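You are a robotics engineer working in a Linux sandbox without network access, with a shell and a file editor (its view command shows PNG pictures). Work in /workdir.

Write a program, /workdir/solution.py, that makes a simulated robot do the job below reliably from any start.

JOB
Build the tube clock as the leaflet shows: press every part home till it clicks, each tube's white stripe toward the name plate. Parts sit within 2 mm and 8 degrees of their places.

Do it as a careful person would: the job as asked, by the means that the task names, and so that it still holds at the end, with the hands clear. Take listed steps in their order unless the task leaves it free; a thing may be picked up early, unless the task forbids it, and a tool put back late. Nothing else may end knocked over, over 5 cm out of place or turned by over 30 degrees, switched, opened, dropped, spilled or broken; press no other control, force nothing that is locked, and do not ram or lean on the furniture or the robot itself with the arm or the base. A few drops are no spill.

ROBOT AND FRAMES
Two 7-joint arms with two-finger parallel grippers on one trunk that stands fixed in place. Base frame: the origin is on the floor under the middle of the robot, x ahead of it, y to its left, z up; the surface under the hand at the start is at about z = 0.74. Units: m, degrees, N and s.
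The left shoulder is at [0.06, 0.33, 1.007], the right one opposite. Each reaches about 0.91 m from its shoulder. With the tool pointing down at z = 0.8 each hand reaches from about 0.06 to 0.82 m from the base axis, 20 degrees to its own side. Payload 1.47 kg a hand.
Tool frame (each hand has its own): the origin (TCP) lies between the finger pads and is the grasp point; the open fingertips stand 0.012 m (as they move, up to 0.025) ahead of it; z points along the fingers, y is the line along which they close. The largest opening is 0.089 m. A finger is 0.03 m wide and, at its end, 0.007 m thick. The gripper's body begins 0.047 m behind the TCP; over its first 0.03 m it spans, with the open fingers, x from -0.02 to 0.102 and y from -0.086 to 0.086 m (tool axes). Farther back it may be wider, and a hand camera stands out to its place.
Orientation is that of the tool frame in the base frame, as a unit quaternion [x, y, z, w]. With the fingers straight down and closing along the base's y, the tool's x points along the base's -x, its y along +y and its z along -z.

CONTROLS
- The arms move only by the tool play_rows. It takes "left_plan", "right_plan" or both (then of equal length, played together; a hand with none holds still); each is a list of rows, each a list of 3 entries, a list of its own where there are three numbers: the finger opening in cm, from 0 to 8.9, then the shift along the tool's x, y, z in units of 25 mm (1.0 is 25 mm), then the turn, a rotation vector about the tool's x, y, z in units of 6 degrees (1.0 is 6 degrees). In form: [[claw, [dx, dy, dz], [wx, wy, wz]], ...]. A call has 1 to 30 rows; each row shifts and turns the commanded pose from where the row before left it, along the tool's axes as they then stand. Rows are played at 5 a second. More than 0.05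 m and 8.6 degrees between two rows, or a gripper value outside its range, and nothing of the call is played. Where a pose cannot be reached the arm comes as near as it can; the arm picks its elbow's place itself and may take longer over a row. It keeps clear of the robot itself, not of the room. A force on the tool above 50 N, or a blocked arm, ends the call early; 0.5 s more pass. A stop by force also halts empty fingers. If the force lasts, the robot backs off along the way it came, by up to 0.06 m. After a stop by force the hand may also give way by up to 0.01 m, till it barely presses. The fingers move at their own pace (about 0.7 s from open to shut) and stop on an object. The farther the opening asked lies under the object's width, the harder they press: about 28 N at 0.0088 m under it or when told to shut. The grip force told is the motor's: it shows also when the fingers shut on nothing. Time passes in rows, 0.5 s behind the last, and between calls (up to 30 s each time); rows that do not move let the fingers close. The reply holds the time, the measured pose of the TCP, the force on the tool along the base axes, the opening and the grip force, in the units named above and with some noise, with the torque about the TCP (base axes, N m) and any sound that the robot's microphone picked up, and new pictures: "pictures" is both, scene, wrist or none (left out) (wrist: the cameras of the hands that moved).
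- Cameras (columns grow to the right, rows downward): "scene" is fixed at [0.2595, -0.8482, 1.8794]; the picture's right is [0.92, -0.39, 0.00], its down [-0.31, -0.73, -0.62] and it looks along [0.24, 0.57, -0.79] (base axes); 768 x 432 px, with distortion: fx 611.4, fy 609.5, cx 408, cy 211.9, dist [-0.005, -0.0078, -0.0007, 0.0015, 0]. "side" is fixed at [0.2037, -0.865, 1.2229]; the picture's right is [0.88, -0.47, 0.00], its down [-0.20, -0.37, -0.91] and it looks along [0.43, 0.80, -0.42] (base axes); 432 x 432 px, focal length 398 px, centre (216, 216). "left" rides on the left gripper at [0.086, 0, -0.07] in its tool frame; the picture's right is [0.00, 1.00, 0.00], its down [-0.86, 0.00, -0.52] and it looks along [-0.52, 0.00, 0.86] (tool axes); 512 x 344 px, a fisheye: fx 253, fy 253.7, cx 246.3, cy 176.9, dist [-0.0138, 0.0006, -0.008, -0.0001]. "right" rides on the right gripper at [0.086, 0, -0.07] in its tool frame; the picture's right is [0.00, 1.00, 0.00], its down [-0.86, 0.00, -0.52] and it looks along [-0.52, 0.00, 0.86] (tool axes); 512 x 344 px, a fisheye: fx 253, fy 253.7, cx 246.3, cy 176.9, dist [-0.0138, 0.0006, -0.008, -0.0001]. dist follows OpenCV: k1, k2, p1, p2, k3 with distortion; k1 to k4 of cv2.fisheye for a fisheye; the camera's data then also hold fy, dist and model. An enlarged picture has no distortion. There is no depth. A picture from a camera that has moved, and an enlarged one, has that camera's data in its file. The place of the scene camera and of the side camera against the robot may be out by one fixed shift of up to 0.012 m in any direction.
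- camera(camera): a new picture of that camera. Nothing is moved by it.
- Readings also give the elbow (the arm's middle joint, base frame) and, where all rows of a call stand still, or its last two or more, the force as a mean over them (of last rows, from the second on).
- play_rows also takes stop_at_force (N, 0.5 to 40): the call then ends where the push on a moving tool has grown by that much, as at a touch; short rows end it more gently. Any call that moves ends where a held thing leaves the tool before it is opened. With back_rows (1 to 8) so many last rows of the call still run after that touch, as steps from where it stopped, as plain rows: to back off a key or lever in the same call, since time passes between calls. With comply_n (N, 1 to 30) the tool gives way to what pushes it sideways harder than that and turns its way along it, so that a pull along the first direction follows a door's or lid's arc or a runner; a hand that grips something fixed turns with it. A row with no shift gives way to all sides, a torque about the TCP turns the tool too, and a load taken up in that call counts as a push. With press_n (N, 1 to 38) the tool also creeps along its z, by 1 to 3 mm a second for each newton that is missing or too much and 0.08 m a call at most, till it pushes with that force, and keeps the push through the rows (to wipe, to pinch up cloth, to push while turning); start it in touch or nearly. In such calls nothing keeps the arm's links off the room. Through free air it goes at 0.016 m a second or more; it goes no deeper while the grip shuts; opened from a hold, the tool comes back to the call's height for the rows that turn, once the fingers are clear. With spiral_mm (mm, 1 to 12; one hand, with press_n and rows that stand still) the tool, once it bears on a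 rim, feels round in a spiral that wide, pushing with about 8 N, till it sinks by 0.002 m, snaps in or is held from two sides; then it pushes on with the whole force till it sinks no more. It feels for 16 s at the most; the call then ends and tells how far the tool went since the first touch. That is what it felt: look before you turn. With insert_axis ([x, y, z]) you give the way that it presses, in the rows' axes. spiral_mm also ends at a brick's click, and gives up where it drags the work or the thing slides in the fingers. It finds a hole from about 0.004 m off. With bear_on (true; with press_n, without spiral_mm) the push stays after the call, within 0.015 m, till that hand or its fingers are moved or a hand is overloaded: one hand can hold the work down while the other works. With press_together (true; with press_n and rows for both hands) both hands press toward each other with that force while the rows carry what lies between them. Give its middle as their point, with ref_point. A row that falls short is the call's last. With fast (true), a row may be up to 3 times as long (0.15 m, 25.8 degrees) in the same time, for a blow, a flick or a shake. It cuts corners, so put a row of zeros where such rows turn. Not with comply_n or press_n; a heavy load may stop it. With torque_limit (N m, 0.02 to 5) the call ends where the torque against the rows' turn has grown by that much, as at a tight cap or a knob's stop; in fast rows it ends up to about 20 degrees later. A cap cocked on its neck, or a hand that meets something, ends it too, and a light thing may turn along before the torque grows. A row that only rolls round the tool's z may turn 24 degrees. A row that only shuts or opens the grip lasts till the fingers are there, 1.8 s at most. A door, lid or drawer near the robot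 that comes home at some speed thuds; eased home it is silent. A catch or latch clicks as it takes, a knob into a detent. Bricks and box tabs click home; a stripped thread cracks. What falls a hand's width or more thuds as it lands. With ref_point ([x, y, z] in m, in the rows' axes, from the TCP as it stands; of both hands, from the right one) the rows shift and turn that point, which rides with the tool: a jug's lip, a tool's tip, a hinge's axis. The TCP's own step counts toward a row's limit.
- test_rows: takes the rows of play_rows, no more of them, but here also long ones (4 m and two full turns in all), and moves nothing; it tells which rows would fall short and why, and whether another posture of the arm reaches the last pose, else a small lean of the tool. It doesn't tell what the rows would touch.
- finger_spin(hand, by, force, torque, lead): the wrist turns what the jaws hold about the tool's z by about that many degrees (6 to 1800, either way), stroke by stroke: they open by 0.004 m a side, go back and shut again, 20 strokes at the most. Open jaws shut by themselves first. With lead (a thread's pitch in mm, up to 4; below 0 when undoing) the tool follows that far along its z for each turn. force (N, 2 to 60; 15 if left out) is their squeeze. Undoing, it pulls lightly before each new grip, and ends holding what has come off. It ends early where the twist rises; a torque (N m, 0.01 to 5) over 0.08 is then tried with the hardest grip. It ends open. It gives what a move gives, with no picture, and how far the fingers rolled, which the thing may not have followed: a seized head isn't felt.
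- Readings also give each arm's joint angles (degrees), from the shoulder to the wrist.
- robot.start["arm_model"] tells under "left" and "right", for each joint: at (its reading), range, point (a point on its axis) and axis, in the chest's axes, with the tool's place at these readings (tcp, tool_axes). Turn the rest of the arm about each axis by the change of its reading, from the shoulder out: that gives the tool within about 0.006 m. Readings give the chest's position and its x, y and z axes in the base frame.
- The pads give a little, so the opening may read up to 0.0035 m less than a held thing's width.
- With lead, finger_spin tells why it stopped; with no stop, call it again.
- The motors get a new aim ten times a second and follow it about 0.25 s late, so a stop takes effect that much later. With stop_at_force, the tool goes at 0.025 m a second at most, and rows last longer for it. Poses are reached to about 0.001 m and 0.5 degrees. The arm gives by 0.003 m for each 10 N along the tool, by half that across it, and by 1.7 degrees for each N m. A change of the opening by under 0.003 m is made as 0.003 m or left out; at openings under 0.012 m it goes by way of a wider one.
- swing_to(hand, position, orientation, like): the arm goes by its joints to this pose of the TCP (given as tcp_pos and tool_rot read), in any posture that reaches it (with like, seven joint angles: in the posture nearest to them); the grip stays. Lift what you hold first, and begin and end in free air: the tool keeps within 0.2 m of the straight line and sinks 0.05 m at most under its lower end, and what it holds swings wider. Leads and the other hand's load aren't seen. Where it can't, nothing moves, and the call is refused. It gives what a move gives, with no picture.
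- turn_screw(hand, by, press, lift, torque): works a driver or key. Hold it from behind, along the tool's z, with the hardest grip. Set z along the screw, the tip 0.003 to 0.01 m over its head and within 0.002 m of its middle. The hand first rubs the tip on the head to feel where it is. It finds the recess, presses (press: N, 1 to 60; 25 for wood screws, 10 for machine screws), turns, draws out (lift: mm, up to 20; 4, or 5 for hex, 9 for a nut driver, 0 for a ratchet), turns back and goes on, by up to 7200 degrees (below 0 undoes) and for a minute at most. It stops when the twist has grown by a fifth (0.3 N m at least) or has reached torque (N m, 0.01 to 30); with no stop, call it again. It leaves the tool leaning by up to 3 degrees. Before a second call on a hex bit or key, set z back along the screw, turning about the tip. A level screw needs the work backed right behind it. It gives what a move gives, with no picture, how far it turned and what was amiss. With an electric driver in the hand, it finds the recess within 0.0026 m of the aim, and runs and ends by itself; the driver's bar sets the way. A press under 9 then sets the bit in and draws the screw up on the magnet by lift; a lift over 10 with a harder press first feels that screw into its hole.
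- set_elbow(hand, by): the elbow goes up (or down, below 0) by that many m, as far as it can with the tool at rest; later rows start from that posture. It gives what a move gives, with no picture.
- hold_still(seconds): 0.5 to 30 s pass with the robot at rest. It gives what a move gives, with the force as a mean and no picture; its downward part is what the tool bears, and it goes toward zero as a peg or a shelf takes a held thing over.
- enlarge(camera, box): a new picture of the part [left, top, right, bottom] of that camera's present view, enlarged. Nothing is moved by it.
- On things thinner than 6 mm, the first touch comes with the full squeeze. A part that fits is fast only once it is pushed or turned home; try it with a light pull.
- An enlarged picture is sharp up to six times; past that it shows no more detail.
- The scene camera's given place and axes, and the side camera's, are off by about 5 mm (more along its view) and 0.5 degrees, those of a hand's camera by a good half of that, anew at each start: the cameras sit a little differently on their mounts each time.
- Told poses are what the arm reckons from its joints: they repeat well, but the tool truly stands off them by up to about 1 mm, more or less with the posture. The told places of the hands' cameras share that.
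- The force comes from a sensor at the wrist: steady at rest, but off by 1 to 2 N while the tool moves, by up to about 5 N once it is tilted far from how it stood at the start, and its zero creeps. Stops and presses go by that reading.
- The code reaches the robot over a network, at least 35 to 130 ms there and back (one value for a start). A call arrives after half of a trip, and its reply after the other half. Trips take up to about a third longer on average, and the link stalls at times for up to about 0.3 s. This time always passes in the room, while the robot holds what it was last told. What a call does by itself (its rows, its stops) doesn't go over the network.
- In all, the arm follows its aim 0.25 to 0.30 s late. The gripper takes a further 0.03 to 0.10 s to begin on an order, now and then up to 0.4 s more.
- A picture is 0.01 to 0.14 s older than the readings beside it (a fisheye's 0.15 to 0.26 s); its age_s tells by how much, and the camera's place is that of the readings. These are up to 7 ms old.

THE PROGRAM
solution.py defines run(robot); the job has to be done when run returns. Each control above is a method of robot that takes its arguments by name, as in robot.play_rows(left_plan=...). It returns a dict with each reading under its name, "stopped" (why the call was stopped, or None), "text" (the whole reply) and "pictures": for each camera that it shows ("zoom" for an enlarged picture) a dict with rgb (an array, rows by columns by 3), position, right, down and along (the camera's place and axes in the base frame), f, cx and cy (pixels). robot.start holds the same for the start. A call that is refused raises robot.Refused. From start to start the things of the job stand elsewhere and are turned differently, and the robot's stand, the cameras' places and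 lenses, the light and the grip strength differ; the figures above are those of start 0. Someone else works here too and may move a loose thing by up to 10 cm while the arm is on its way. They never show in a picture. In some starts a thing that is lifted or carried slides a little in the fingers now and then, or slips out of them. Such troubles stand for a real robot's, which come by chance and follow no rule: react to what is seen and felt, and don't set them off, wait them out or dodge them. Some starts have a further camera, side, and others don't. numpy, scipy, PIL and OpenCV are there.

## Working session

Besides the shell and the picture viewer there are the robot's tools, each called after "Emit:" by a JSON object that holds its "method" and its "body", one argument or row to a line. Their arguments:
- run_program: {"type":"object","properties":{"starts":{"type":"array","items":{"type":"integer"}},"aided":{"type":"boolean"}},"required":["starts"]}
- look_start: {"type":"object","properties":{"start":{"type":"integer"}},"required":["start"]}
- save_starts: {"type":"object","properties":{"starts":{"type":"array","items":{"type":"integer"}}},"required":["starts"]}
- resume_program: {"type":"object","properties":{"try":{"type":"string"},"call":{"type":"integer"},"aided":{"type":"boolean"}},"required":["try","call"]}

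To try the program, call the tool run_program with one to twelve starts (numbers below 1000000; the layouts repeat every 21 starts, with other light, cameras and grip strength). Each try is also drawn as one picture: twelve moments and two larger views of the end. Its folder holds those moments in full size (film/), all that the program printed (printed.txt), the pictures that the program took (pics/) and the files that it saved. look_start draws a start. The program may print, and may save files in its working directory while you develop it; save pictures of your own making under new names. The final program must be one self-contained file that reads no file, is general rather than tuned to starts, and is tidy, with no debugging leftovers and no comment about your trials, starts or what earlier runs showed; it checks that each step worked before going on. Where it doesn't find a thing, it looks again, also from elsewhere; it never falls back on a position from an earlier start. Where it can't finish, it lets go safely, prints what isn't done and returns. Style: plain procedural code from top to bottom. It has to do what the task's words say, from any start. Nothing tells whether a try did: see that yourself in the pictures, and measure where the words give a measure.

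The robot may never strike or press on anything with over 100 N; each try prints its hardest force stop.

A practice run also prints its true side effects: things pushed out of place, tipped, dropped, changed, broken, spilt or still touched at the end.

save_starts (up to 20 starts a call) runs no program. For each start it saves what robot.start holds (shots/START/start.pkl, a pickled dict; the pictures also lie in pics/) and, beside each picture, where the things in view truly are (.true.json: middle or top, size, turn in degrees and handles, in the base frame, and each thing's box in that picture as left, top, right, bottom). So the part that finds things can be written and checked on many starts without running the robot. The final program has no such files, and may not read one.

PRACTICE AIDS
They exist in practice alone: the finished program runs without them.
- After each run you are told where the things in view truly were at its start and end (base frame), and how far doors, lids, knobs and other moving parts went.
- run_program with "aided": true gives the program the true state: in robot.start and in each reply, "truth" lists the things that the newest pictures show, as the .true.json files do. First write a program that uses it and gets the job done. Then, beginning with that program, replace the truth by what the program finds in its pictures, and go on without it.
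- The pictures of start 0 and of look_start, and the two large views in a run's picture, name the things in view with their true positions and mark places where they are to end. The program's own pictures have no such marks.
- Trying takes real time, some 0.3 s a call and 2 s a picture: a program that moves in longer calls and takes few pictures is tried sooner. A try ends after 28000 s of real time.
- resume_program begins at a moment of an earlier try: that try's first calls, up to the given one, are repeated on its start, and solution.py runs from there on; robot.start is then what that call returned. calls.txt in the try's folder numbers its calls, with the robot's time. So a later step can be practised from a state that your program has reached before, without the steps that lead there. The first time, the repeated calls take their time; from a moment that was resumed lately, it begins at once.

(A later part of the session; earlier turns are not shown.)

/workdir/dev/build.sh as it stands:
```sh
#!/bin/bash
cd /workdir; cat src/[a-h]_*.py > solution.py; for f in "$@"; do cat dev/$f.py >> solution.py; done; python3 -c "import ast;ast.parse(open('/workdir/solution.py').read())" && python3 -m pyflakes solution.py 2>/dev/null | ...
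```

Emit:
{"method": "run_program", "body": {
  "starts": [137,138,139,140,141,142,143,144,145,146,147,148]
}}

```text
start 137: the program ran to its end; ended at 1286 s after 805 calls; force stops 0; side effects: none; picture: runs/038_start137/film.png
truly, at the start (base frame, m): clock plinth middle [0.529, -0.078, 0.76], turned 54.0 degrees; logic module middle [0.445, 0.406, 0.748], turned -79.0 degrees; timer module middle [0.524, 0.187, 0.748], turned 138.0 degrees; power module middle [0.573, 0.332, 0.75], turned -44.0 degrees; buzzer module middle [0.747, 0.182, 0.749], turned -27.0 degrees; smoked hood middle [0.447, -0.372, 0.753], turned 12.0 degrees; brass knob middle [0.584, 0.132, 0.748], turned -121.0 degrees; brass knob middle [0.742, -0.017, 0.748], turned 11.0 degrees; dot lamp middle [0.756, 0.062, 0.762], turned 106.0 degrees; dot lamp middle [0.612, -0.313, 0.762], turned 76.0 degrees; glow tube middle [0.423, 0.222, 0.771], turned -131.0 degrees; glow tube middle [0.722, 0.275, 0.771], turned 177.0 degrees; glow tube middle [0.469, 0.145, 0.771], turned 103.0 degrees; glow tube middle [0.713, -0.153, 0.771], turned -14.0 degrees; glow tube middle [0.548, -0.269, 0.771], turned 57.0 degrees; glow tube middle [0.732, -0.221, 0.771], turned 167.0 degrees
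truly, at the end (base frame, m): clock plinth middle [0.454, -0.096, 0.76], turned 56.0 degrees; logic module middle [0.402, -0.127, 0.772], turned 57.0 degrees; timer module middle [0.426, -0.09, 0.772], turned 57.0 degrees; power module middle [0.449, -0.057, 0.773], turned 57.0 degrees; buzzer module middle [0.469, -0.027, 0.772], turned 57.0 degrees; smoked hood middle [0.432, -0.082, 0.777], turned 56.0 degrees; brass knob middle [0.372, -0.172, 0.777], turned 165.0 degrees; brass knob middle [0.492, 0.008, 0.777], turned 61.0 degrees; dot lamp middle [0.452, -0.147, 0.786], turned 71.0 degrees; dot lamp middle [0.5, -0.075, 0.786], turned 128.0 degrees; glow tube middle [0.485, -0.098, 0.795], turned 56.0 degrees; glow tube middle [0.532, -0.027, 0.795], turned 58.0 degrees; glow tube middle [0.516, -0.052, 0.795], turned 56.0 degrees; glow tube middle [0.437, -0.17, 0.795], turned 56.0 degrees; glow tube middle [0.468, -0.123, 0.795], turned 56.0 degrees; glow tube middle [0.42, -0.195, 0.795], turned 56.0 degrees
Setback: the plinth is not where it was
The clock is built.

start 138: the program ran to its end; ended at 1670 s after 987 calls; force stops 0; side effects: none; picture: runs/038_start138/film.png
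truly, at the start (base frame, m): clock plinth middle [0.53, -0.056, 0.76], turned -85.0 degrees; logic module middle [0.739, -0.067, 0.748], turned -45.0 degrees; timer module middle [0.585, 0.328, 0.748], turned -174.0 degrees; power module middle [0.418, 0.126, 0.75], turned -154.0 degrees; buzzer module middle [0.558, 0.279, 0.749], turned 160.0 degrees; smoked hood middle [0.506, -0.411, 0.753], turned 170.0 degrees; brass knob middle [0.56, -0.316, 0.748], turned -178.0 degrees; brass knob middle [0.732, 0.116, 0.748], turned 116.0 degrees; dot lamp middle [0.553, 0.423, 0.762], turned 133.0 degrees; dot lamp middle [0.439, -0.306, 0.762], turned 44.0 degrees; glow tube middle [0.862, 0.34, 0.771], turned -134.0 degrees; glow tube middle [0.509, 0.163, 0.771], turned 77.0 degrees; glow tube middle [0.827, 0.199, 0.771], turned 118.0 degrees; glow tube middle [0.749, -0.393, 0.771], turned -29.0 degrees; glow tube middle [0.674, 0.042, 0.771], turned 75.0 degrees; glow tube middle [0.659, -0.436, 0.771], turned 123.0 degrees
truly, at the end (base frame, m): clock plinth middle [0.528, -0.057, 0.76], turned -85.0 degrees; logic module middle [0.549, -0.001, 0.772], turned -85.0 degrees; timer module middle [0.553, -0.045, 0.772], turned -84.0 degrees; power module middle [0.557, -0.084, 0.773], turned -85.0 degrees; buzzer module middle [0.56, -0.12, 0.772], turned -85.0 degrees; smoked hood middle [0.554, -0.055, 0.777], turned -85.0 degrees; brass knob middle [0.563, -0.162, 0.777], turned 160.0 degrees; brass knob middle [0.545, 0.053, 0.777], turned 174.0 degrees; dot lamp middle [0.498, -0.016, 0.786], turned 47.0 degrees; dot lamp middle [0.505, -0.102, 0.786], turned -37.0 degrees; glow tube middle [0.51, -0.16, 0.795], turned -85.0 degrees; glow tube middle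 [0.495, 0.012, 0.795], turned -85.0 degrees; glow tube middle [0.5, -0.044, 0.795], turned -85.0 degrees; glow tube middle [0.503, -0.074, 0.795], turned -85.0 degrees; glow tube middle [0.507, -0.13, 0.795], turned -84.0 degrees; glow tube middle [0.493, 0.041, 0.795], turned -85.0 degrees
Setback: the logic has slid too far in the fingers to be pressed
Setback: the hood did not click in
Setback: the left arm was held up: it fell short
The clock is built.

start 139: the program ran to its end; ended at 967 s after 616 calls; force stops 0; side effects: none; picture: runs/038_start139/film.png
truly, at the start (base frame, m): clock plinth middle [0.448, 0.057, 0.76], turned -61.0 degrees; logic module middle [0.477, 0.373, 0.748], turned 68.0 degrees; timer module middle [0.511, 0.524, 0.748], turned 7.0 degrees; power module middle [0.746, 0.419, 0.75], turned -27.0 degrees; buzzer module middle [0.732, 0.142, 0.749], turned -10.0 degrees; smoked hood middle [0.583, -0.205, 0.753], turned -79.0 degrees; brass knob middle [0.751, -0.259, 0.748], turned -160.0 degrees; brass knob middle [0.455, 0.238, 0.748], turned 168.0 degrees; dot lamp middle [0.747, 0.184, 0.762], turned -128.0 degrees; dot lamp middle [0.462, -0.266, 0.762], turned 106.0 degrees; glow tube middle [0.633, 0.193, 0.771], turned -82.0 degrees; glow tube middle [0.638, 0.498, 0.771], turned -72.0 degrees; glow tube middle [0.683, 0.162, 0.771], turned 36.0 degrees; glow tube middle [0.76, -0.051, 0.771], turned -34.0 degrees; glow tube middle [0.592, 0.186, 0.771], turned -4.0 degrees; glow tube middle [0.516, -0.118, 0.771], turned 59.0 degrees
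truly, at the end (base frame, m): clock plinth middle [0.447, 0.057, 0.76], turned -61.0 degrees; logic module middle [0.444, 0.117, 0.772], turned -61.0 degrees; timer module middle [0.465, 0.078, 0.772], turned -61.0 degrees; power module middle [0.485, 0.043, 0.773], turned -61.0 degrees; buzzer module middle [0.502, 0.012, 0.772], turned -61.0 degrees; smoked hood middle [0.47, 0.07, 0.777], turned 119.0 degrees; brass knob middle [0.418, 0.164, 0.777], turned -28.0 degrees; brass knob middle [0.522, -0.025, 0.777], turned -175.0 degrees; dot lamp middle [0.403, 0.082, 0.786], turned 55.0 degrees; dot lamp middle [0.444, 0.006, 0.786], turned 63.0 degrees; glow tube middle [0.458, -0.018, 0.795], turned -62.0 degrees; glow tube middle [0.416, 0.057, 0.795], turned -62.0 degrees; glow tube middle [0.375, 0.132, 0.795], turned -62.0 degrees; glow tube middle [0.472, -0.045, 0.795], turned -62.0 degrees; glow tube middle [0.389, 0.106, 0.795], turned -61.0 degrees; glow tube middle [0.431, 0.031, 0.795], turned -61.0 degrees
The clock is built.

start 140: the program ran to its end; ended at 1032 s after 648 calls; force stops 0; side effects: none; picture: runs/038_start140/film.png
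truly, at the start (base frame, m): clock plinth middle [0.458, -0.03, 0.76], turned 177.0 degrees; logic module middle [0.566, 0.361, 0.748], turned 164.0 degrees; timer module middle [0.804, 0.257, 0.748], turned -97.0 degrees; power module middle [0.531, 0.118, 0.75], turned -168.0 degrees; buzzer module middle [0.571, 0.275, 0.749], turned 174.0 degrees; smoked hood middle [0.553, -0.253, 0.753], turned -92.0 degrees; brass knob middle [0.644, 0.034, 0.748], turned 5.0 degrees; brass knob middle [0.465, -0.347, 0.748], turned 131.0 degrees; dot lamp middle [0.621, 0.388, 0.762], turned -50.0 degrees; dot lamp middle [0.775, -0.099, 0.762], turned -135.0 degrees; glow tube middle [0.67, 0.367, 0.771], turned 31.0 degrees; glow tube middle [0.741, 0.166, 0.771], turned 148.0 degrees; glow tube middle [0.618, 0.076, 0.771], turned -80.0 degrees; glow tube middle [0.727, -0.411, 0.771], turned -19.0 degrees; glow tube middle [0.553, -0.409, 0.771], turned 98.0 degrees; glow tube middle [0.385, -0.192, 0.771], turned -13.0 degrees
truly, at the end (base frame, m): clock plinth middle [0.457, -0.03, 0.76], turned 176.0 degrees; logic module middle [0.509, -0.059, 0.772], turned 176.0 degrees; timer module middle [0.465, -0.056, 0.772], turned 177.0 degrees; power module middle [0.425, -0.054, 0.773], turned 176.0 degrees; buzzer module middle [0.389, -0.051, 0.772], turned 177.0 degrees; smoked hood middle [0.455, -0.056, 0.777], turned 176.0 degrees; brass knob middle [0.347, -0.048, 0.777], turned -138.0 degrees; brass knob middle [0.563, -0.063, 0.777], turned -44.0 degrees; dot lamp middle [0.416, 0.0, 0.786], turned 154.0 degrees; dot lamp middle [0.502, -0.006, 0.786], turned -42.0 degrees; glow tube middle [0.53, -0.008, 0.795], turned 176.0 degrees; glow tube middle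 [0.474, -0.004, 0.795], turned 176.0 degrees; glow tube middle [0.388, 0.002, 0.795], turned 176.0 degrees; glow tube middle [0.56, -0.009, 0.795], turned 176.0 degrees; glow tube middle [0.444, -0.002, 0.795], turned 177.0 degrees; glow tube middle [0.358, 0.004, 0.795], turned 176.0 degrees
The clock is built.

start 141: the program ran to its end; ended at 1101 s after 682 calls; force stops 0; side effects: none; picture: runs/038_start141/film.png
truly, at the start (base frame, m): clock plinth middle [0.455, -0.088, 0.76], turned -178.0 degrees; logic module middle [0.72, -0.033, 0.748], turned 10.0 degrees; timer module middle [0.517, 0.024, 0.748], turned -36.0 degrees; power module middle [0.448, 0.121, 0.75], turned -178.0 degrees; buzzer module middle [0.763, 0.331, 0.749], turned 131.0 degrees; smoked hood middle [0.442, -0.348, 0.753], turned -36.0 degrees; brass knob middle [0.835, -0.317, 0.748], turned 32.0 degrees; brass knob middle [0.652, -0.075, 0.748], turned -2.0 degrees; dot lamp middle [0.686, 0.222, 0.745], turned 79.0 degrees; dot lamp middle [0.724, -0.279, 0.762], turned 163.0 degrees; glow tube middle [0.465, 0.274, 0.771], turned -163.0 degrees; glow tube middle [0.509, 0.411, 0.771], turned -34.0 degrees; glow tube middle [0.694, 0.069, 0.771], turned 140.0 degrees; glow tube middle [0.809, -0.395, 0.771], turned -8.0 degrees; glow tube middle [0.624, -0.212, 0.771], turned -51.0 degrees; glow tube middle [0.543, -0.212, 0.771], turned 170.0 degrees
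truly, at the end (base frame, m): clock plinth middle [0.453, -0.088, 0.76], turned -178.0 degrees; logic module middle [0.508, -0.113, 0.772], turned -178.0 degrees; timer module middle [0.464, -0.114, 0.772], turned -178.0 degrees; power module middle [0.424, -0.115, 0.773], turned -178.0 degrees; buzzer module middle [0.388, -0.117, 0.772], turned -179.0 degrees; smoked hood middle [0.454, -0.114, 0.777], turned 2.0 degrees; brass knob middle [0.346, -0.118, 0.777], turned -156.0 degrees; brass knob middle [0.562, -0.111, 0.777], turned 145.0 degrees; dot lamp middle [0.496, -0.06, 0.786], turned 71.0 degrees; dot lamp middle [0.41, -0.063, 0.786], turned -84.0 degrees; glow tube middle [0.352, -0.065, 0.795], turned -178.0 degrees; glow tube middle [0.523, -0.059, 0.795], turned -177.0 degrees; glow tube middle [0.553, -0.058, 0.795], turned -178.0 degrees; glow tube middle [0.382, -0.064, 0.795], turned -178.0 degrees; glow tube middle [0.468, -0.061, 0.795], turned -177.0 degrees; glow tube middle [0.438, -0.062, 0.795], turned -178.0 degrees
The clock is built.

start 142: the program ran to its end; ended at 1234 s after 764 calls; force stops 0; side effects: none; picture: runs/038_start142/film.png
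truly, at the start (base frame, m): clock plinth middle [0.476, -0.107, 0.76], turned 74.0 degrees; logic module middle [0.788, 0.249, 0.748], turned -28.0 degrees; timer module middle [0.424, 0.225, 0.748], turned -88.0 degrees; power module middle [0.645, 0.027, 0.75], turned 158.0 degrees; buzzer module middle [0.398, 0.097, 0.749], turned -10.0 degrees; smoked hood middle [0.578, -0.381, 0.753], turned -91.0 degrees; brass knob middle [0.647, -0.048, 0.748], turned -143.0 degrees; brass knob middle [0.395, -0.28, 0.748], turned 177.0 degrees; dot lamp middle [0.558, 0.059, 0.762], turned 9.0 degrees; dot lamp middle [0.499, -0.469, 0.762], turned -165.0 degrees; glow tube middle [0.592, 0.317, 0.771], turned -115.0 degrees; glow tube middle [0.617, -0.099, 0.771], turned -143.0 degrees; glow tube middle [0.736, -0.135, 0.771], turned -119.0 degrees; glow tube middle [0.775, -0.412, 0.771], turned 56.0 degrees; glow tube middle [0.634, -0.572, 0.771], turned 19.0 degrees; glow tube middle [0.831, -0.318, 0.771], turned 142.0 degrees
truly, at the end (base frame, m): clock plinth middle [0.473, -0.107, 0.76], turned 73.0 degrees; logic module middle [0.433, -0.151, 0.772], turned 73.0 degrees; timer module middle [0.446, -0.11, 0.772], turned 73.0 degrees; power module middle [0.457, -0.071, 0.773], turned 73.0 degrees; buzzer module middle [0.467, -0.037, 0.772], turned 74.0 degrees; smoked hood middle [0.448, -0.1, 0.777], turned 73.0 degrees; brass knob middle [0.417, -0.203, 0.777], turned 85.0 degrees; brass knob middle [0.479, 0.004, 0.777], turned 62.0 degrees; dot lamp middle [0.487, -0.156, 0.786], turned 109.0 degrees; dot lamp middle [0.512, -0.074, 0.786], turned -80.0 degrees; glow tube middle [0.52, -0.047, 0.795], turned 73.0 degrees; glow tube middle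 [0.504, -0.101, 0.795], turned 73.0 degrees; glow tube middle [0.495, -0.129, 0.795], turned 73.0 degrees; glow tube middle [0.479, -0.183, 0.795], turned 71.0 degrees; glow tube middle [0.47, -0.212, 0.795], turned 73.0 degrees; glow tube middle [0.528, -0.018, 0.795], turned 73.0 degrees
Setback: the logic has slid too far in the fingers to be pressed
The clock is built.

start 143: the program ran to its end; ended at 1062 s after 685 calls; force stops 0; side effects: none; picture: runs/038_start143/film.png
truly, at the start (base frame, m): clock plinth middle [0.589, -0.08, 0.76], turned -90.0 degrees; logic module middle [0.435, 0.318, 0.748], turned 125.0 degrees; timer module middle [0.864, 0.172, 0.748], turned 39.0 degrees; power module middle [0.549, 0.16, 0.75], turned -176.0 degrees; buzzer module middle [0.517, 0.099, 0.749], turned 23.0 degrees; smoked hood middle [0.47, -0.411, 0.753], turned 13.0 degrees; brass knob middle [0.432, -0.179, 0.748], turned 14.0 degrees; brass knob middle [0.694, -0.206, 0.748], turned -146.0 degrees; dot lamp middle [0.763, 0.184, 0.762], turned -61.0 degrees; dot lamp middle [0.778, -0.008, 0.762], turned -178.0 degrees; glow tube middle [0.688, 0.056, 0.771], turned 12.0 degrees; glow tube middle [0.663, 0.325, 0.771], turned 12.0 degrees; glow tube middle [0.566, 0.358, 0.771], turned -136.0 degrees; glow tube middle [0.6, -0.402, 0.771], turned -120.0 degrees; glow tube middle [0.48, -0.106, 0.771], turned -8.0 degrees; glow tube middle [0.5, -0.196, 0.771], turned 107.0 degrees
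truly, at the end (base frame, m): clock plinth middle [0.588, -0.08, 0.76], turned -90.0 degrees; logic module middle [0.614, -0.026, 0.772], turned -90.0 degrees; timer module middle [0.614, -0.071, 0.772], turned -89.0 degrees; power module middle [0.614, -0.111, 0.773], turned -90.0 degrees; buzzer module middle [0.614, -0.147, 0.772], turned -89.0 degrees; smoked hood middle [0.614, -0.08, 0.777], turned 90.0 degrees; brass knob middle [0.614, 0.028, 0.777], turned 105.0 degrees; brass knob middle [0.614, -0.188, 0.777], turned 118.0 degrees; dot lamp middle [0.561, -0.037, 0.786], turned 140.0 degrees; dot lamp middle [0.561, -0.123, 0.786], turned -10.0 degrees; glow tube middle [0.561, -0.181, 0.795], turned -90.0 degrees; glow tube middle [0.561, -0.095, 0.795], turned -90.0 degrees; glow tube middle [0.561, -0.065, 0.795], turned -90.0 degrees; glow tube middle [0.561, -0.009, 0.795], turned -90.0 degrees; glow tube middle [0.561, -0.151, 0.795], turned -89.0 degrees; glow tube middle [0.561, 0.021, 0.795], turned -90.0 degrees
The clock is built.

start 144: the program ran to its end; ended at 1160 s after 743 calls; force stops 0; side effects: none; picture: runs/038_start144/film.png
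truly, at the start (base frame, m): clock plinth middle [0.513, -0.033, 0.76], turned 74.0 degrees; logic module middle [0.547, 0.351, 0.748], turned 15.0 degrees; timer module middle [0.585, 0.177, 0.748], turned 133.0 degrees; power module middle [0.663, -0.062, 0.75], turned 101.0 degrees; buzzer module middle [0.539, 0.215, 0.749], turned 91.0 degrees; smoked hood middle [0.496, -0.419, 0.753], turned 84.0 degrees; brass knob middle [0.729, 0.315, 0.748], turned -5.0 degrees; brass knob middle [0.62, -0.221, 0.748], turned 153.0 degrees; dot lamp middle [0.767, 0.157, 0.762], turned -63.0 degrees; dot lamp middle [0.67, -0.414, 0.764], turned 14.0 degrees; glow tube middle [0.633, 0.397, 0.771], turned -107.0 degrees; glow tube middle [0.43, 0.202, 0.771], turned 1.0 degrees; glow tube middle [0.639, 0.033, 0.771], turned 69.0 degrees; glow tube middle [0.751, -0.328, 0.771], turned 175.0 degrees; glow tube middle [0.703, 0.023, 0.771], turned 24.0 degrees; glow tube middle [0.716, -0.173, 0.771], turned -40.0 degrees
truly, at the end (base frame, m): clock plinth middle [0.511, -0.033, 0.76], turned 75.0 degrees; logic module middle [0.472, -0.078, 0.772], turned 74.0 degrees; timer module middle [0.484, -0.036, 0.772], turned 75.0 degrees; power module middle [0.494, 0.003, 0.773], turned 74.0 degrees; buzzer module middle [0.504, 0.037, 0.772], turned 74.0 degrees; smoked hood middle [0.486, -0.026, 0.777], turned 75.0 degrees; brass knob middle [0.458, -0.131, 0.777], turned 158.0 degrees; brass knob middle [0.515, 0.078, 0.777], turned 14.0 degrees; dot lamp middle [0.526, -0.082, 0.786], turned -93.0 degrees; dot lamp middle [0.549, 0.001, 0.786], turned -81.0 degrees; glow tube middle [0.511, -0.138, 0.795], turned 74.0 degrees; glow tube middle [0.556, 0.028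, 0.795], turned 78.0 degrees; glow tube middle [0.564, 0.057, 0.795], turned 74.0 degrees; glow tube middle [0.541, -0.026, 0.795], turned 78.0 degrees; glow tube middle [0.519, -0.109, 0.795], turned 74.0 degrees; glow tube middle [0.533, -0.055, 0.795], turned 74.0 degrees
Setback: the knob slipped
The clock is built.

start 145: the program ran to its end; ended at 1238 s after 764 calls; force stops 0; side effects: none; picture: runs/038_start145/film.png
truly, at the start (base frame, m): clock plinth middle [0.562, -0.102, 0.76], turned 85.0 degrees; logic module middle [0.769, 0.232, 0.748], turned -67.0 degrees; timer module middle [0.447, 0.231, 0.748], turned -155.0 degrees; power module middle [0.444, 0.09, 0.75], turned -110.0 degrees; buzzer module middle [0.603, 0.209, 0.749], turned -129.0 degrees; smoked hood middle [0.743, -0.224, 0.753], turned -86.0 degrees; brass knob middle [0.424, -0.229, 0.748], turned 145.0 degrees; brass knob middle [0.788, -0.345, 0.748], turned 128.0 degrees; dot lamp middle [0.743, 0.055, 0.762], turned 101.0 degrees; dot lamp middle [0.512, -0.321, 0.762], turned -40.0 degrees; glow tube middle [0.606, 0.259, 0.771], turned -120.0 degrees; glow tube middle [0.662, -0.147, 0.771], turned 75.0 degrees; glow tube middle [0.705, 0.033, 0.771], turned 127.0 degrees; glow tube middle [0.493, -0.484, 0.771], turned -100.0 degrees; glow tube middle [0.493, -0.272, 0.771], turned -112.0 degrees; glow tube middle [0.901, -0.343, 0.771], turned 30.0 degrees
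truly, at the end (base frame, m): clock plinth middle [0.561, -0.102, 0.76], turned 85.0 degrees; logic module middle [0.53, -0.154, 0.772], turned 85.0 degrees; timer module middle [0.534, -0.11, 0.772], turned 86.0 degrees; power module middle [0.537, -0.07, 0.773], turned 85.0 degrees; buzzer module middle [0.54, -0.034, 0.772], turned 85.0 degrees; smoked hood middle [0.535, -0.1, 0.777], turned 85.0 degrees; brass knob middle [0.526, -0.208, 0.777], turned -119.0 degrees; brass knob middle [0.544, 0.007, 0.777], turned -171.0 degrees; dot lamp middle [0.584, -0.147, 0.786], turned 48.0 degrees; dot lamp middle [0.591, -0.062, 0.786], turned -175.0 degrees; glow tube middle [0.596, -0.004, 0.795], turned 86.0 degrees; glow tube middle [0.582, -0.175, 0.795], turned 85.0 degrees; glow tube middle [0.579, -0.205, 0.795], turned 86.0 degrees; glow tube middle [0.586, -0.12, 0.795], turned 85.0 degrees; glow tube middle [0.589, -0.09, 0.795], turned 85.0 degrees; glow tube middle [0.593, -0.034, 0.795], turned 85.0 degrees
The clock is built.

start 146: the program ran to its end; ended at 1231 s after 749 calls; force stops 0; side effects: none; picture: runs/038_start146/film.png
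truly, at the start (base frame, m): clock plinth middle [0.449, -0.077, 0.76], turned -22.0 degrees; logic module middle [0.415, 0.065, 0.748], turned -161.0 degrees; timer module middle [0.607, 0.383, 0.748], turned -141.0 degrees; power module middle [0.772, 0.214, 0.75], turned -87.0 degrees; buzzer module middle [0.647, 0.04, 0.749], turned 105.0 degrees; smoked hood middle [0.515, -0.385, 0.753], turned 58.0 degrees; brass knob middle [0.635, -0.1, 0.748], turned -29.0 degrees; brass knob middle [0.554, -0.244, 0.748], turned 80.0 degrees; dot lamp middle [0.764, 0.379, 0.762], turned -93.0 degrees; dot lamp middle [0.732, -0.207, 0.762], turned -158.0 degrees; glow tube middle [0.595, 0.197, 0.771], turned 78.0 degrees; glow tube middle [0.487, 0.332, 0.771], turned 148.0 degrees; glow tube middle [0.589, 0.102, 0.771], turned 12.0 degrees; glow tube middle [0.665, -0.147, 0.771], turned -23.0 degrees; glow tube middle [0.742, -0.423, 0.771], turned 141.0 degrees; glow tube middle [0.729, -0.155, 0.771], turned 54.0 degrees
truly, at the end (base frame, m): clock plinth middle [0.447, -0.079, 0.76], turned -22.0 degrees; logic module middle [0.407, -0.035, 0.772], turned -22.0 degrees; timer module middle [0.448, -0.051, 0.772], turned -21.0 degrees; power module middle [0.485, -0.066, 0.773], turned -22.0 degrees; buzzer module middle [0.518, -0.079, 0.772], turned -22.0 degrees; smoked hood middle [0.457, -0.055, 0.777], turned -22.0 degrees; brass knob middle [0.357, -0.015, 0.777], turned -31.0 degrees; brass knob middle [0.557, -0.095, 0.777], turned 101.0 degrees; dot lamp middle [0.397, -0.088, 0.786], turned 130.0 degrees; dot lamp middle [0.477, -0.12, 0.786], turned 153.0 degrees; glow tube middle [0.371, -0.078, 0.795], turned -20.0 degrees; glow tube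 middle [0.503, -0.13, 0.795], turned -22.0 degrees; glow tube middle [0.531, -0.141, 0.795], turned -22.0 degrees; glow tube middle [0.451, -0.109, 0.795], turned -22.0 degrees; glow tube middle [0.423, -0.098, 0.795], turned -20.0 degrees; glow tube middle [0.343, -0.066, 0.795], turned -22.0 degrees
Setback: the timer slipped
The clock is built.

start 147: the program ran to its end; ended at 1505 s after 857 calls; force stops 0; side effects: none; picture: runs/038_start147/film.png
truly, at the start (base frame, m): clock plinth middle [0.509, -0.105, 0.76], turned 171.0 degrees; logic module middle [0.586, 0.33, 0.748], turned 147.0 degrees; timer module middle [0.495, 0.333, 0.748], turned -121.0 degrees; power module middle [0.576, 0.217, 0.75], turned 42.0 degrees; buzzer module middle [0.646, 0.057, 0.749], turned -125.0 degrees; smoked hood middle [0.537, -0.404, 0.753], turned 123.0 degrees; brass knob middle [0.805, 0.215, 0.748], turned 93.0 degrees; brass knob middle [0.577, 0.026, 0.748], turned -66.0 degrees; dot lamp middle [0.751, 0.018, 0.762], turned 46.0 degrees; dot lamp middle [0.695, -0.495, 0.762], turned 112.0 degrees; glow tube middle [0.747, 0.193, 0.771], turned 167.0 degrees; glow tube middle [0.6, 0.157, 0.771], turned 21.0 degrees; glow tube middle [0.724, -0.157, 0.771], turned 3.0 degrees; glow tube middle [0.777, -0.327, 0.771], turned -5.0 degrees; glow tube middle [0.748, -0.27, 0.771], turned -137.0 degrees; glow tube middle [0.602, -0.228, 0.771], turned 122.0 degrees
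truly, at the end (base frame, m): clock plinth middle [0.507, -0.106, 0.76], turned 172.0 degrees; logic module middle [0.557, -0.14, 0.772], turned 172.0 degrees; timer module middle [0.513, -0.133, 0.772], turned 172.0 degrees; power module middle [0.474, -0.127, 0.773], turned 172.0 degrees; buzzer module middle [0.438, -0.122, 0.772], turned 172.0 degrees; smoked hood middle [0.504, -0.132, 0.777], turned -8.0 degrees; brass knob middle [0.397, -0.116, 0.777], turned -58.0 degrees; brass knob middle [0.61, -0.147, 0.777], turned -96.0 degrees; dot lamp middle [0.554, -0.086, 0.786], turned 102.0 degrees; dot lamp middle [0.469, -0.073, 0.786], turned -78.0 degrees; glow tube middle [0.526, -0.081, 0.795], turned 172.0 degrees; glow tube middle [0.441, -0.069, 0.795], turned 172.0 degrees; glow tube middle [0.582, -0.09, 0.795], turned 172.0 degrees; glow tube middle [0.496, -0.077, 0.795], turned 171.0 degrees; glow tube middle [0.411, -0.065, 0.795], turned 172.0 degrees; glow tube middle [0.611, -0.094, 0.795], turned 171.0 degrees
Setback: the logic slipped
Setback: the fingers did not get the logic
Setback: the logic slipped
The clock is built.

start 148: the program ran to its end; ended at 1013 s after 654 calls; force stops 0; side effects: none; picture: runs/038_start148/film.png
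truly, at the start (base frame, m): clock plinth middle [0.589, 0.07, 0.76], turned -90.0 degrees; logic module middle [0.433, 0.082, 0.748], turned -71.0 degrees; timer module middle [0.733, 0.32, 0.748], turned 169.0 degrees; power module middle [0.457, 0.366, 0.75], turned -165.0 degrees; buzzer module middle [0.714, 0.003, 0.749], turned -158.0 degrees; smoked hood middle [0.441, -0.257, 0.753], turned 139.0 degrees; brass knob middle [0.556, -0.101, 0.748], turned 19.0 degrees; brass knob middle [0.693, 0.152, 0.748], turned -120.0 degrees; dot lamp middle [0.59, 0.362, 0.762], turned -50.0 degrees; dot lamp middle [0.715, 0.046, 0.762], turned -144.0 degrees; glow tube middle [0.519, 0.54, 0.771], turned -16.0 degrees; glow tube middle [0.595, 0.458, 0.771], turned -106.0 degrees; glow tube middle [0.513, 0.607, 0.771], turned 57.0 degrees; glow tube middle [0.69, -0.07, 0.771], turned 138.0 degrees; glow tube middle [0.577, -0.255, 0.771], turned 72.0 degrees; glow tube middle [0.456, 0.007, 0.771], turned 159.0 degrees
truly, at the end (base frame, m): clock plinth middle [0.589, 0.07, 0.76], turned -90.0 degrees; logic module middle [0.614, 0.124, 0.772], turned -89.0 degrees; timer module middle [0.615, 0.08, 0.772], turned -90.0 degrees; power module middle [0.615, 0.04, 0.773], turned -90.0 degrees; buzzer module middle [0.615, 0.004, 0.773], turned -88.0 degrees; smoked hood middle [0.615, 0.07, 0.777], turned -90.0 degrees; brass knob middle [0.614, 0.178, 0.777], turned 30.0 degrees; brass knob middle [0.615, -0.038, 0.777], turned 149.0 degrees; dot lamp middle [0.562, 0.113, 0.786], turned -145.0 degrees; dot lamp middle [0.562, 0.027, 0.786], turned 76.0 degrees; glow tube middle [0.562, 0.055, 0.795], turned -90.0 degrees; glow tube middle [0.561, 0.171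, 0.795], turned -90.0 degrees; glow tube middle [0.562, -0.001, 0.795], turned -93.0 degrees; glow tube middle [0.562, 0.085, 0.795], turned -89.0 degrees; glow tube middle [0.561, 0.141, 0.795], turned -89.0 degrees; glow tube middle [0.562, -0.031, 0.795], turned -90.0 degrees
The clock is built.
```

```bash
cd /workdir; ls runs/038_start138 | head; ls runs/038_start138/pics | wc -l; cat runs/038_start138/printed.txt; grep -n "" runs/038_start138/calls.txt | sed -n 1,5p; ls runs/038_start138/film
```

```text
calls.txt
film
film.png
pics
printed.txt
solution.py
350
Setback: the logic has slid too far in the fingers to be pressed
Setback: the hood did not click in
Setback: the left arm was held up: it fell short
The clock is built.
1:1 1.1 s play_rows
2:2 5.0 s swing_to
3:3 7.6 s swing_to
4:4 8.7 s hold_still
5:5 8.8 s camera
00_0s.png
01_39s.png
02_123s.png
03_182s.png
04_262s.png
05_383s.png
06_596s.png
07_822s.png
08_1014s.png
09_1192s.png
10_1468s.png
11_1670s.png
```

View /workdir/runs/038_start138/film.png

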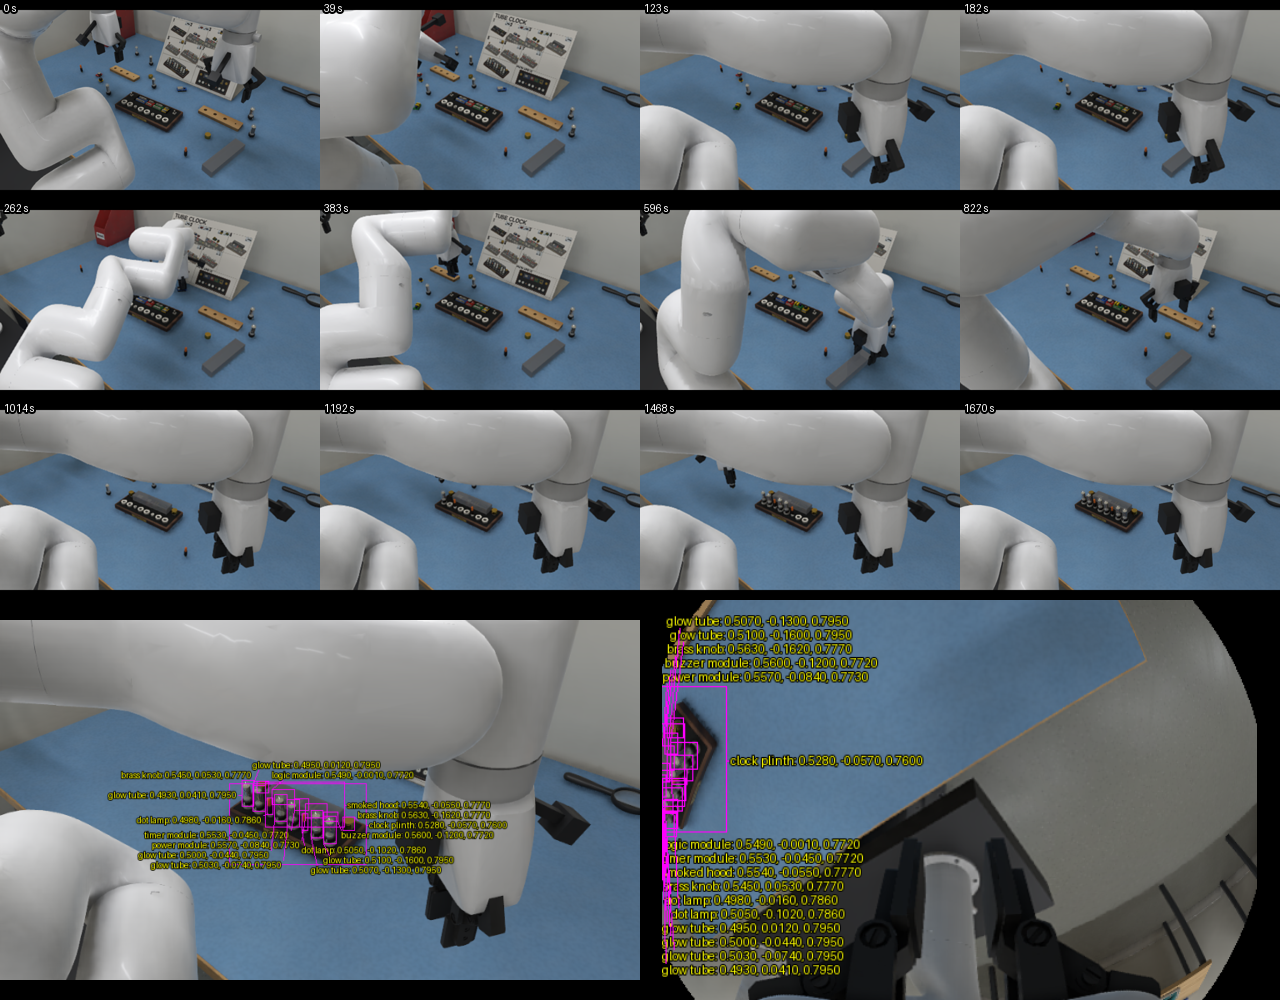

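```bash
cd /workdir; dev/build.sh log judge
```

```text
1674 solution.py
```

Emit:
{"method": "run_program", "body": {
  "starts": [138,147],
  "aided": true
}}

```text
start 138: the program ran to its end; ended at 1075 s after 668 calls; force stops 0; side effects: none; picture: runs/039_start138/film.png
truly, at the start (base frame, m): clock plinth middle [0.53, -0.056, 0.76], turned -85.0 degrees; logic module middle [0.739, -0.067, 0.748], turned -45.0 degrees; timer module middle [0.585, 0.328, 0.748], turned -174.0 degrees; power module middle [0.418, 0.126, 0.75], turned -154.0 degrees; buzzer module middle [0.558, 0.279, 0.749], turned 160.0 degrees; smoked hood middle [0.506, -0.411, 0.753], turned 170.0 degrees; brass knob middle [0.56, -0.316, 0.748], turned -178.0 degrees; brass knob middle [0.732, 0.116, 0.748], turned 116.0 degrees; dot lamp middle [0.553, 0.423, 0.762], turned 133.0 degrees; dot lamp middle [0.439, -0.306, 0.762], turned 44.0 degrees; glow tube middle [0.862, 0.34, 0.771], turned -134.0 degrees; glow tube middle [0.509, 0.163, 0.771], turned 77.0 degrees; glow tube middle [0.827, 0.199, 0.771], turned 118.0 degrees; glow tube middle [0.749, -0.393, 0.771], turned -29.0 degrees; glow tube middle [0.674, 0.042, 0.771], turned 75.0 degrees; glow tube middle [0.659, -0.436, 0.771], turned 123.0 degrees
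truly, at the end (base frame, m): clock plinth middle [0.528, -0.057, 0.76], turned -85.0 degrees; logic module middle [0.549, 0.0, 0.772], turned -84.0 degrees; timer module middle [0.553, -0.044, 0.772], turned -84.0 degrees; power module middle [0.557, -0.084, 0.773], turned -84.0 degrees; buzzer module middle [0.56, -0.12, 0.772], turned -85.0 degrees; smoked hood middle [0.554, -0.054, 0.777], turned -85.0 degrees; brass knob middle [0.564, -0.162, 0.777], turned -111.0 degrees; brass knob middle [0.544, 0.053, 0.777], turned -170.0 degrees; dot lamp middle [0.497, -0.016, 0.786], turned 127.0 degrees; dot lamp middle [0.505, -0.102, 0.786], turned -46.0 degrees; glow tube middle [0.511, -0.16, 0.795], turned -85.0 degrees; glow tube middle [0.508, -0.13, 0.795], turned -84.0 degrees; glow tube middle [0.503, -0.074, 0.795], turned -84.0 degrees; glow tube middle [0.492, 0.041, 0.795], turned -85.0 degrees; glow tube middle [0.5, -0.044, 0.795], turned -83.0 degrees; glow tube middle [0.495, 0.011, 0.795], turned -85.0 degrees
The clock is built.

start 147: the program ran to its end; ended at 1440 s after 834 calls; force stops 0; side effects: none; picture: runs/039_start147/film.png
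truly, at the start (base frame, m): clock plinth middle [0.509, -0.105, 0.76], turned 171.0 degrees; logic module middle [0.586, 0.33, 0.748], turned 147.0 degrees; timer module middle [0.495, 0.333, 0.748], turned -121.0 degrees; power module middle [0.576, 0.217, 0.75], turned 42.0 degrees; buzzer module middle [0.646, 0.057, 0.749], turned -125.0 degrees; smoked hood middle [0.537, -0.404, 0.753], turned 123.0 degrees; brass knob middle [0.805, 0.215, 0.748], turned 93.0 degrees; brass knob middle [0.577, 0.026, 0.748], turned -66.0 degrees; dot lamp middle [0.751, 0.018, 0.762], turned 46.0 degrees; dot lamp middle [0.695, -0.495, 0.762], turned 112.0 degrees; glow tube middle [0.747, 0.193, 0.771], turned 167.0 degrees; glow tube middle [0.6, 0.157, 0.771], turned 21.0 degrees; glow tube middle [0.724, -0.157, 0.771], turned 3.0 degrees; glow tube middle [0.777, -0.327, 0.771], turned -5.0 degrees; glow tube middle [0.748, -0.27, 0.771], turned -137.0 degrees; glow tube middle [0.602, -0.228, 0.771], turned 122.0 degrees
truly, at the end (base frame, m): clock plinth middle [0.508, -0.106, 0.76], turned 172.0 degrees; logic module middle [0.557, -0.139, 0.772], turned 171.0 degrees; timer module middle [0.514, -0.133, 0.772], turned 172.0 degrees; power module middle [0.474, -0.127, 0.773], turned 171.0 degrees; buzzer module middle [0.439, -0.122, 0.773], turned 172.0 degrees; smoked hood middle [0.504, -0.131, 0.777], turned 172.0 degrees; brass knob middle [0.397, -0.116, 0.777], turned -81.0 degrees; brass knob middle [0.611, -0.147, 0.777], turned -111.0 degrees; dot lamp middle [0.554, -0.085, 0.786], turned 114.0 degrees; dot lamp middle [0.469, -0.073, 0.786], turned -69.0 degrees; glow tube middle [0.612, -0.094, 0.795], turned 172.0 degrees; glow tube middle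 [0.582, -0.089, 0.795], turned 172.0 degrees; glow tube middle [0.527, -0.081, 0.795], turned 171.0 degrees; glow tube middle [0.497, -0.077, 0.795], turned 172.0 degrees; glow tube middle [0.412, -0.064, 0.795], turned 172.0 degrees; glow tube middle [0.441, -0.069, 0.795], turned 171.0 degrees
Setback: the timer slipped
Setback: the knob slipped
The clock is built.
```

```bash
cd /workdir; awk '{print}' runs/038_start138/calls.txt | awk '$2>560 && $2<900' | tr '\n' ';' | sed 's/ s / /g; s/play_rows/pr/g; s/hold_still/hs/g; s/swing_to/sw/g'; echo; ls runs/038_start138/pics | tr '\n' ' '
```

```text
319 560.6 hs;320 560.7 enlarge;321 561.9 pr;322 563.0 pr;323 564.1 hs;324 564.2 enlarge;325 565.8 pr;326 567.2 pr;327 569.1 pr;328 572.2 pr;329 575.2 pr;330 577.5 pr;331 579.0 pr;332 580.2 pr;333 581.0 pr;334 587.1 pr;335 590.0 pr;336 591.1 hs;337 591.2 enlarge;338 593.2 pr;339 595.2 pr;340 596.5 pr;341 598.1 pr;342 599.6 pr;343 600.9 pr;344 602.6 sw;345 604.5 sw;346 605.6 hs;347 605.7 camera;348 607.8 sw;349 608.9 hs;350 609.0 camera;351 611.2 sw;352 612.3 hs;353 612.4 camera;354 614.4 sw;355 615.5 hs;356 615.6 camera;357 617.8 sw;358 618.9 hs;359 619.0 camera;360 620.5 pr;361 622.3 sw;362 624.2 sw;363 625.3 hs;364 625.4 camera;365 627.6 sw;366 628.7 hs;367 628.8 camera;368 631.0 sw;369 632.1 hs;370 632.2 camera;371 634.0 sw;372 635.1 hs;373 635.2 camera;374 637.4 sw;375 638.5 hs;376 638.6 camera;377 664.0 sw;378 665.2 pr;379 666.3 hs;380 666.4 enlarge;381 668.3 pr;382 671.5 sw;383 672.7 pr;384 673.8 hs;385 674.0 enlarge;386 680.6 pr;387 683.7 sw;388 690.5 pr;389 696.0 pr;390 696.9 pr;391 697.9 pr;392 702.0 sw;393 703.1 hs;394 703.2 camera;395 705.1 sw;396 706.0 pr;397 707.1 hs;398 707.2 camera;399 709.2 sw;400 710.4 hs;401 710.5 camera;402 712.4 sw;403 713.5 hs;404 713.6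 camera;405 716.0 sw;406 717.1 hs;407 717.2 camera;408 718.4 pr;409 720.2 sw;410 722.8 sw;411 723.9 hs;412 724.0 camera;413 725.9 sw;414 726.8 pr;415 727.9 hs;416 728.0 camera;417 730.7 sw;418 731.8 hs;419 731.9 camera;420 734.7 sw;421 735.8 hs;422 735.9 camera;423 738.3 sw;424 739.5 hs;425 739.6 camera;426 750.0 sw;427 751.0 pr;428 752.0 hs;429 752.2 enlarge;430 753.0 pr;431 756.1 sw;432 757.4 pr;433 758.5 hs;434 758.6 enlarge;435 759.9 pr;436 763.3 sw;437 764.4 pr;438 765.5 hs;439 765.6 enlarge;440 770.9 pr;441 773.6 sw;442 777.2 sw;443 778.2 pr;444 779.3 hs;445 779.4 enlarge;446 780.3 pr;447 783.4 sw;448 784.8 pr;449 785.9 hs;450 786.0 enlarge;451 787.3 pr;452 790.6 sw;453 791.6 pr;454 792.8 hs;455 792.9 enlarge;456 812.8 pr;457 815.5 sw;458 817.7 sw;459 819.0 pr;460 820.1 hs;461 820.2 enlarge;462 822.0 pr;463 827.4 sw;464 828.6 pr;465 829.7 hs;466 829.8 enlarge;467 835.2 pr;468 839.3 sw;469 840.5 pr;470 842.0 pr;471 843.1 hs;472 843.2 enlarge;473 845.3 pr;474 846.4 pr;475 848.6 pr;476 850.1 pr;477 851.2 hs;478 851.3 enlarge;479 853.8 pr;480 860.5 pr;481 861.6 pr;482 862.7 hs;483 862.9 enlarge;484 864.0 pr;485 865.1 pr;486 866.2 hs;487 866.3 enlarge;488 868.1 pr;489 869.5 pr;490 871.4 pr;491 873.3 pr;492 875.1 pr;493 877.4 pr;494 878.6 pr;495 880.3 pr;496 881.4 pr;497 883.5 sw;498 886.7 sw;499 888.1 pr;500 889.2 hs;501 889.3 enlarge;502 892.0 pr;503 894.0 sw;504 895.5 pr;505 896.9 pr;506 898.0 hs;507 898.1 enlarge;508 899.3 pr;
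000_left.json 000_left.png 000_right.json 000_right.png 000_scene.json 000_scene.png 000_side.json 000_side.png 006_left.json 006_left.png 009_left.json 009_left.png 013_left.json 013_left.png 016_left.json 016_left.png 020_left.json 020_left.png 026_right.json 026_right.png 030_right.json 030_right.png 033_right.json 033_right.png 037_right.json 037_right.png 040_right.json 040_right.png 045_zoom.json 045_zoom.png 051_zoom.json 051_zoom.png 057_zoom.json 057_zoom.png 065_zoom.json 065_zoom.png 071_zoom.json 071_zoom.png 077_zoom.json 077_zoom.png 083_zoom.json 083_zoom.png 090_zoom.json 090_zoom.png 097_zoom.json 097_zoom.png 1005_zoom.json 1005_zoom.png 1010_zoom.json 1010_zoom.png 1015_zoom.json 1015_zoom.png 1023_zoom.json 1023_zoom.png 1029_zoom.json 1029_zoom.png 1033_zoom.json 1033_zoom.png 1037_zoom.json 1037_zoom.png 103_zoom.json 103_zoom.png 107_zoom.json 107_zoom.png 121_zoom.json 121_zoom.png 126_zoom.json 126_zoom.png 143_zoom.json 143_zoom.png 150_zoom.json 150_zoom.png 157_zoom.json 157_zoom.png 161_zoom.json 161_zoom.png 165_zoom.json 165_zoom.png 171_zoom.json 171_zoom.png 182_left.json 182_left.png 186_left.json 186_left.png 189_left.json 189_left.png 192_left.json 192_left.png 195_left.json 195_left.png 201_right.json 201_right.png 204_right.json 204_right.png 207_right.json 207_right.png 210_right.json 210_right.png 213_right.json 213_right.png 219_zoom.json 219_zoom.png 224_zoom.json 224_zoom.png 231_zoom.json 231_zoom.png 237_zoom.json 237_zoom.png 242_zoom.json 242_zoom.png 246_zoom.json 246_zoom.png 261_zoom.json 261_zoom.png 266_zoom.json 266_zoom.png 273_zoom.json 273_zoom.png 279_zoom.json 279_zoom.png 285_zoom.json 285_zoom.png 289_zoom.json 289_zoom.png 305_zoom.json 305_zoom.png 312_zoom.json 312_zoom.png 318_zoom.json 318_zoom.png 324_zoom.json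 324_zoom.png 328_zoom.json 328_zoom.png 342_zoom.json 342_zoom.png 348_zoom.json 348_zoom.png 354_zoom.json 354_zoom.png 358_zoom.json 358_zoom.png 362_zoom.json 362_zoom.png 376_zoom.json 376_zoom.png 387_left.json 387_left.png 390_left.json 390_left.png 393_left.json 393_left.png 396_left.json 396_left.png 399_left.json 399_left.png 404_right.json 404_right.png 408_right.json 408_right.png 411_right.json 411_right.png 414_right.json 414_right.png 417_right.json 417_right.png 422_zoom.json 422_zoom.png 427_zoom.json 427_zoom.png 438_left.json 438_left.png 442_left.json 442_left.png 445_left.json 445_left.png 448_left.json 448_left.png 451_left.json 451_left.png 456_right.json 456_right.png 460_right.json 460_right.png 463_right.json 463_right.png 466_right.json 466_right.png 470_right.json 470_right.png 474_zoom.json 474_zoom.png 479_zoom.json 479_zoom.png 484_zoom.json 484_zoom.png 491_zoom.json 491_zoom.png 496_zoom.json 496_zoom.png 501_zoom.json 501_zoom.png 507_zoom.json 507_zoom.png 513_zoom.json 513_zoom.png 519_zoom.json 519_zoom.png 525_zoom.json 525_zoom.png 530_zoom.json 530_zoom.png 535_zoom.json 535_zoom.png 549_zoom.json 549_zoom.png 555_zoom.json 555_zoom.png 561_zoom.json 561_zoom.png 566_zoom.json 566_zoom.png 570_zoom.json 570_zoom.png 584_zoom.json 584_zoom.png 590_zoom.json 590_zoom.png 596_zoom.json 596_zoom.png 601_zoom.json 601_zoom.png 605_zoom.json 605_zoom.png 620_zoom.json 620_zoom.png 626_zoom.json 626_zoom.png 632_zoom.json 632_zoom.png 637_zoom.json 637_zoom.png 641_zoom.json 641_zoom.png 655_zoom.json 655_zoom.png 661_zoom.json 661_zoom.png 667_zoom.json 667_zoom.png 672_zoom.json 672_zoom.png 676_zoom.json 676_zoom.png 689_zoom.json 689_zoom.png 694_zoom.json 694_zoom.png 700_zoom.json 700_zoom.png 706_zoom.json 706_zoom.png 712_zoom.json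 712_zoom.png 716_zoom.json 716_zoom.png 730_zoom.json 730_zoom.png 735_zoom.json 735_zoom.png 741_zoom.json 741_zoom.png 747_zoom.json 747_zoom.png 752_zoom.json 752_zoom.png 756_zoom.json 756_zoom.png 769_zoom.json 769_zoom.png 775_zoom.json 775_zoom.png 781_zoom.json 781_zoom.png 787_zoom.json 787_zoom.png 798_zoom.json 798_zoom.png 803_zoom.json 803_zoom.png 810_zoom.json 810_zoom.png 816_zoom.json 816_zoom.png 820_zoom.json 820_zoom.png 824_zoom.json 824_zoom.png 838_zoom.json 838_zoom.png 844_zoom.json 844_zoom.png 850_zoom.json 850_zoom.png 855_zoom.json 855_zoom.png 859_zoom.json 859_zoom.png 872_zoom.json 872_zoom.png 878_zoom.json 878_zoom.png 883_zoom.json 883_zoom.png 888_zoom.json 888_zoom.png 893_zoom.json 893_zoom.png 898_zoom.json 898_zoom.png 903_zoom.json 903_zoom.png 908_zoom.json 908_zoom.png 914_zoom.json 914_zoom.png 920_zoom.json 920_zoom.png 926_zoom.json 926_zoom.png 936_zoom.json 936_zoom.png 941_zoom.json 941_zoom.png 948_zoom.json 948_zoom.png 954_zoom.json 954_zoom.png 959_zoom.json 959_zoom.png 963_zoom.json 963_zoom.png 977_zoom.json 977_zoom.png 983_zoom.json 983_zoom.png 989_zoom.json 989_zoom.png 995_zoom.json 995_zoom.png 
```

```bash
cd /workdir; awk '$2>440 && $2<565' runs/038_start138/calls.txt | tr '\n' ';' | sed 's/ s / /g; s/play_rows/pr/g; s/hold_still/hs/g; s/swing_to/sw/g'; cat > dev/m2.py <<'E'
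import sys,cv2,numpy as np
d=sys.argv[1]; ims=[]
for n in sys.argv[2:]:
    import glob
    f=glob.glob(f'{d}/pics/{int(n):03d}_*.png')[0]
    im=cv2.imread(f); s=400/max(im.shape[:2]); im=cv2.resize(im,None,fx=s,fy=s,interpolation=cv2.INTER_AREA)
    c=np.zeros((400,400,3),np.uint8); c[:im.shape[0],:im.shape[1]]=im
    cv2.putText(c,n,(5,20),0,0.7,(0,255,255),2); ims.append(c)
while len(ims)%4: ims.append(np.zeros_like(ims[0]))
cv2.imwrite('/workdir/v/a.png',np.vstack([np.hstack(ims[i:i+4]) for i in range(0,len(ims),4)]))
E
python3 dev/m2.py runs/038_start138 305 312 318 324 328 342 348 354 358 362 376 422
```

```text
246 440.2 pr;247 446.9 pr;248 451.4 pr;249 452.5 hs;250 452.6 enlarge;251 453.6 pr;252 454.8 pr;253 455.9 hs;254 456.0 enlarge;255 457.6 pr;256 459.1 pr;257 460.9 pr;258 462.8 pr;259 465.9 pr;260 467.7 pr;261 470.0 pr;262 471.3 pr;263 472.9 pr;264 474.4 pr;265 477.9 sw;266 479.2 pr;267 480.4 pr;268 481.5 hs;269 481.6 enlarge;270 483.9 pr;271 486.2 sw;272 490.1 sw;273 491.4 pr;274 492.4 pr;275 493.5 hs;276 493.6 enlarge;277 494.9 pr;278 495.9 pr;279 498.4 pr;280 499.6 pr;281 500.7 hs;282 500.9 enlarge;283 502.6 pr;284 509.4 pr;285 513.0 pr;286 514.1 hs;287 514.2 enlarge;288 515.6 pr;289 516.6 pr;290 517.7 hs;291 517.9 enlarge;292 519.7 pr;293 521.2 pr;294 523.1 pr;295 524.9 pr;296 527.2 pr;297 528.5 pr;298 530.1 pr;299 531.2 pr;300 533.9 sw;301 535.2 pr;302 536.7 pr;303 537.8 hs;304 537.9 enlarge;305 540.0 pr;306 541.3 sw;307 542.5 pr;308 543.6 pr;309 544.7 hs;310 544.8 enlarge;311 546.0 pr;312 547.1 pr;313 549.4 pr;314 550.6 pr;315 551.8 hs;316 551.9 enlarge;317 553.6 pr;318 559.5 pr;319 560.6 hs;320 560.7 enlarge;321 561.9 pr;322 563.0 pr;323 564.1 hs;324 564.2 enlarge;
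```

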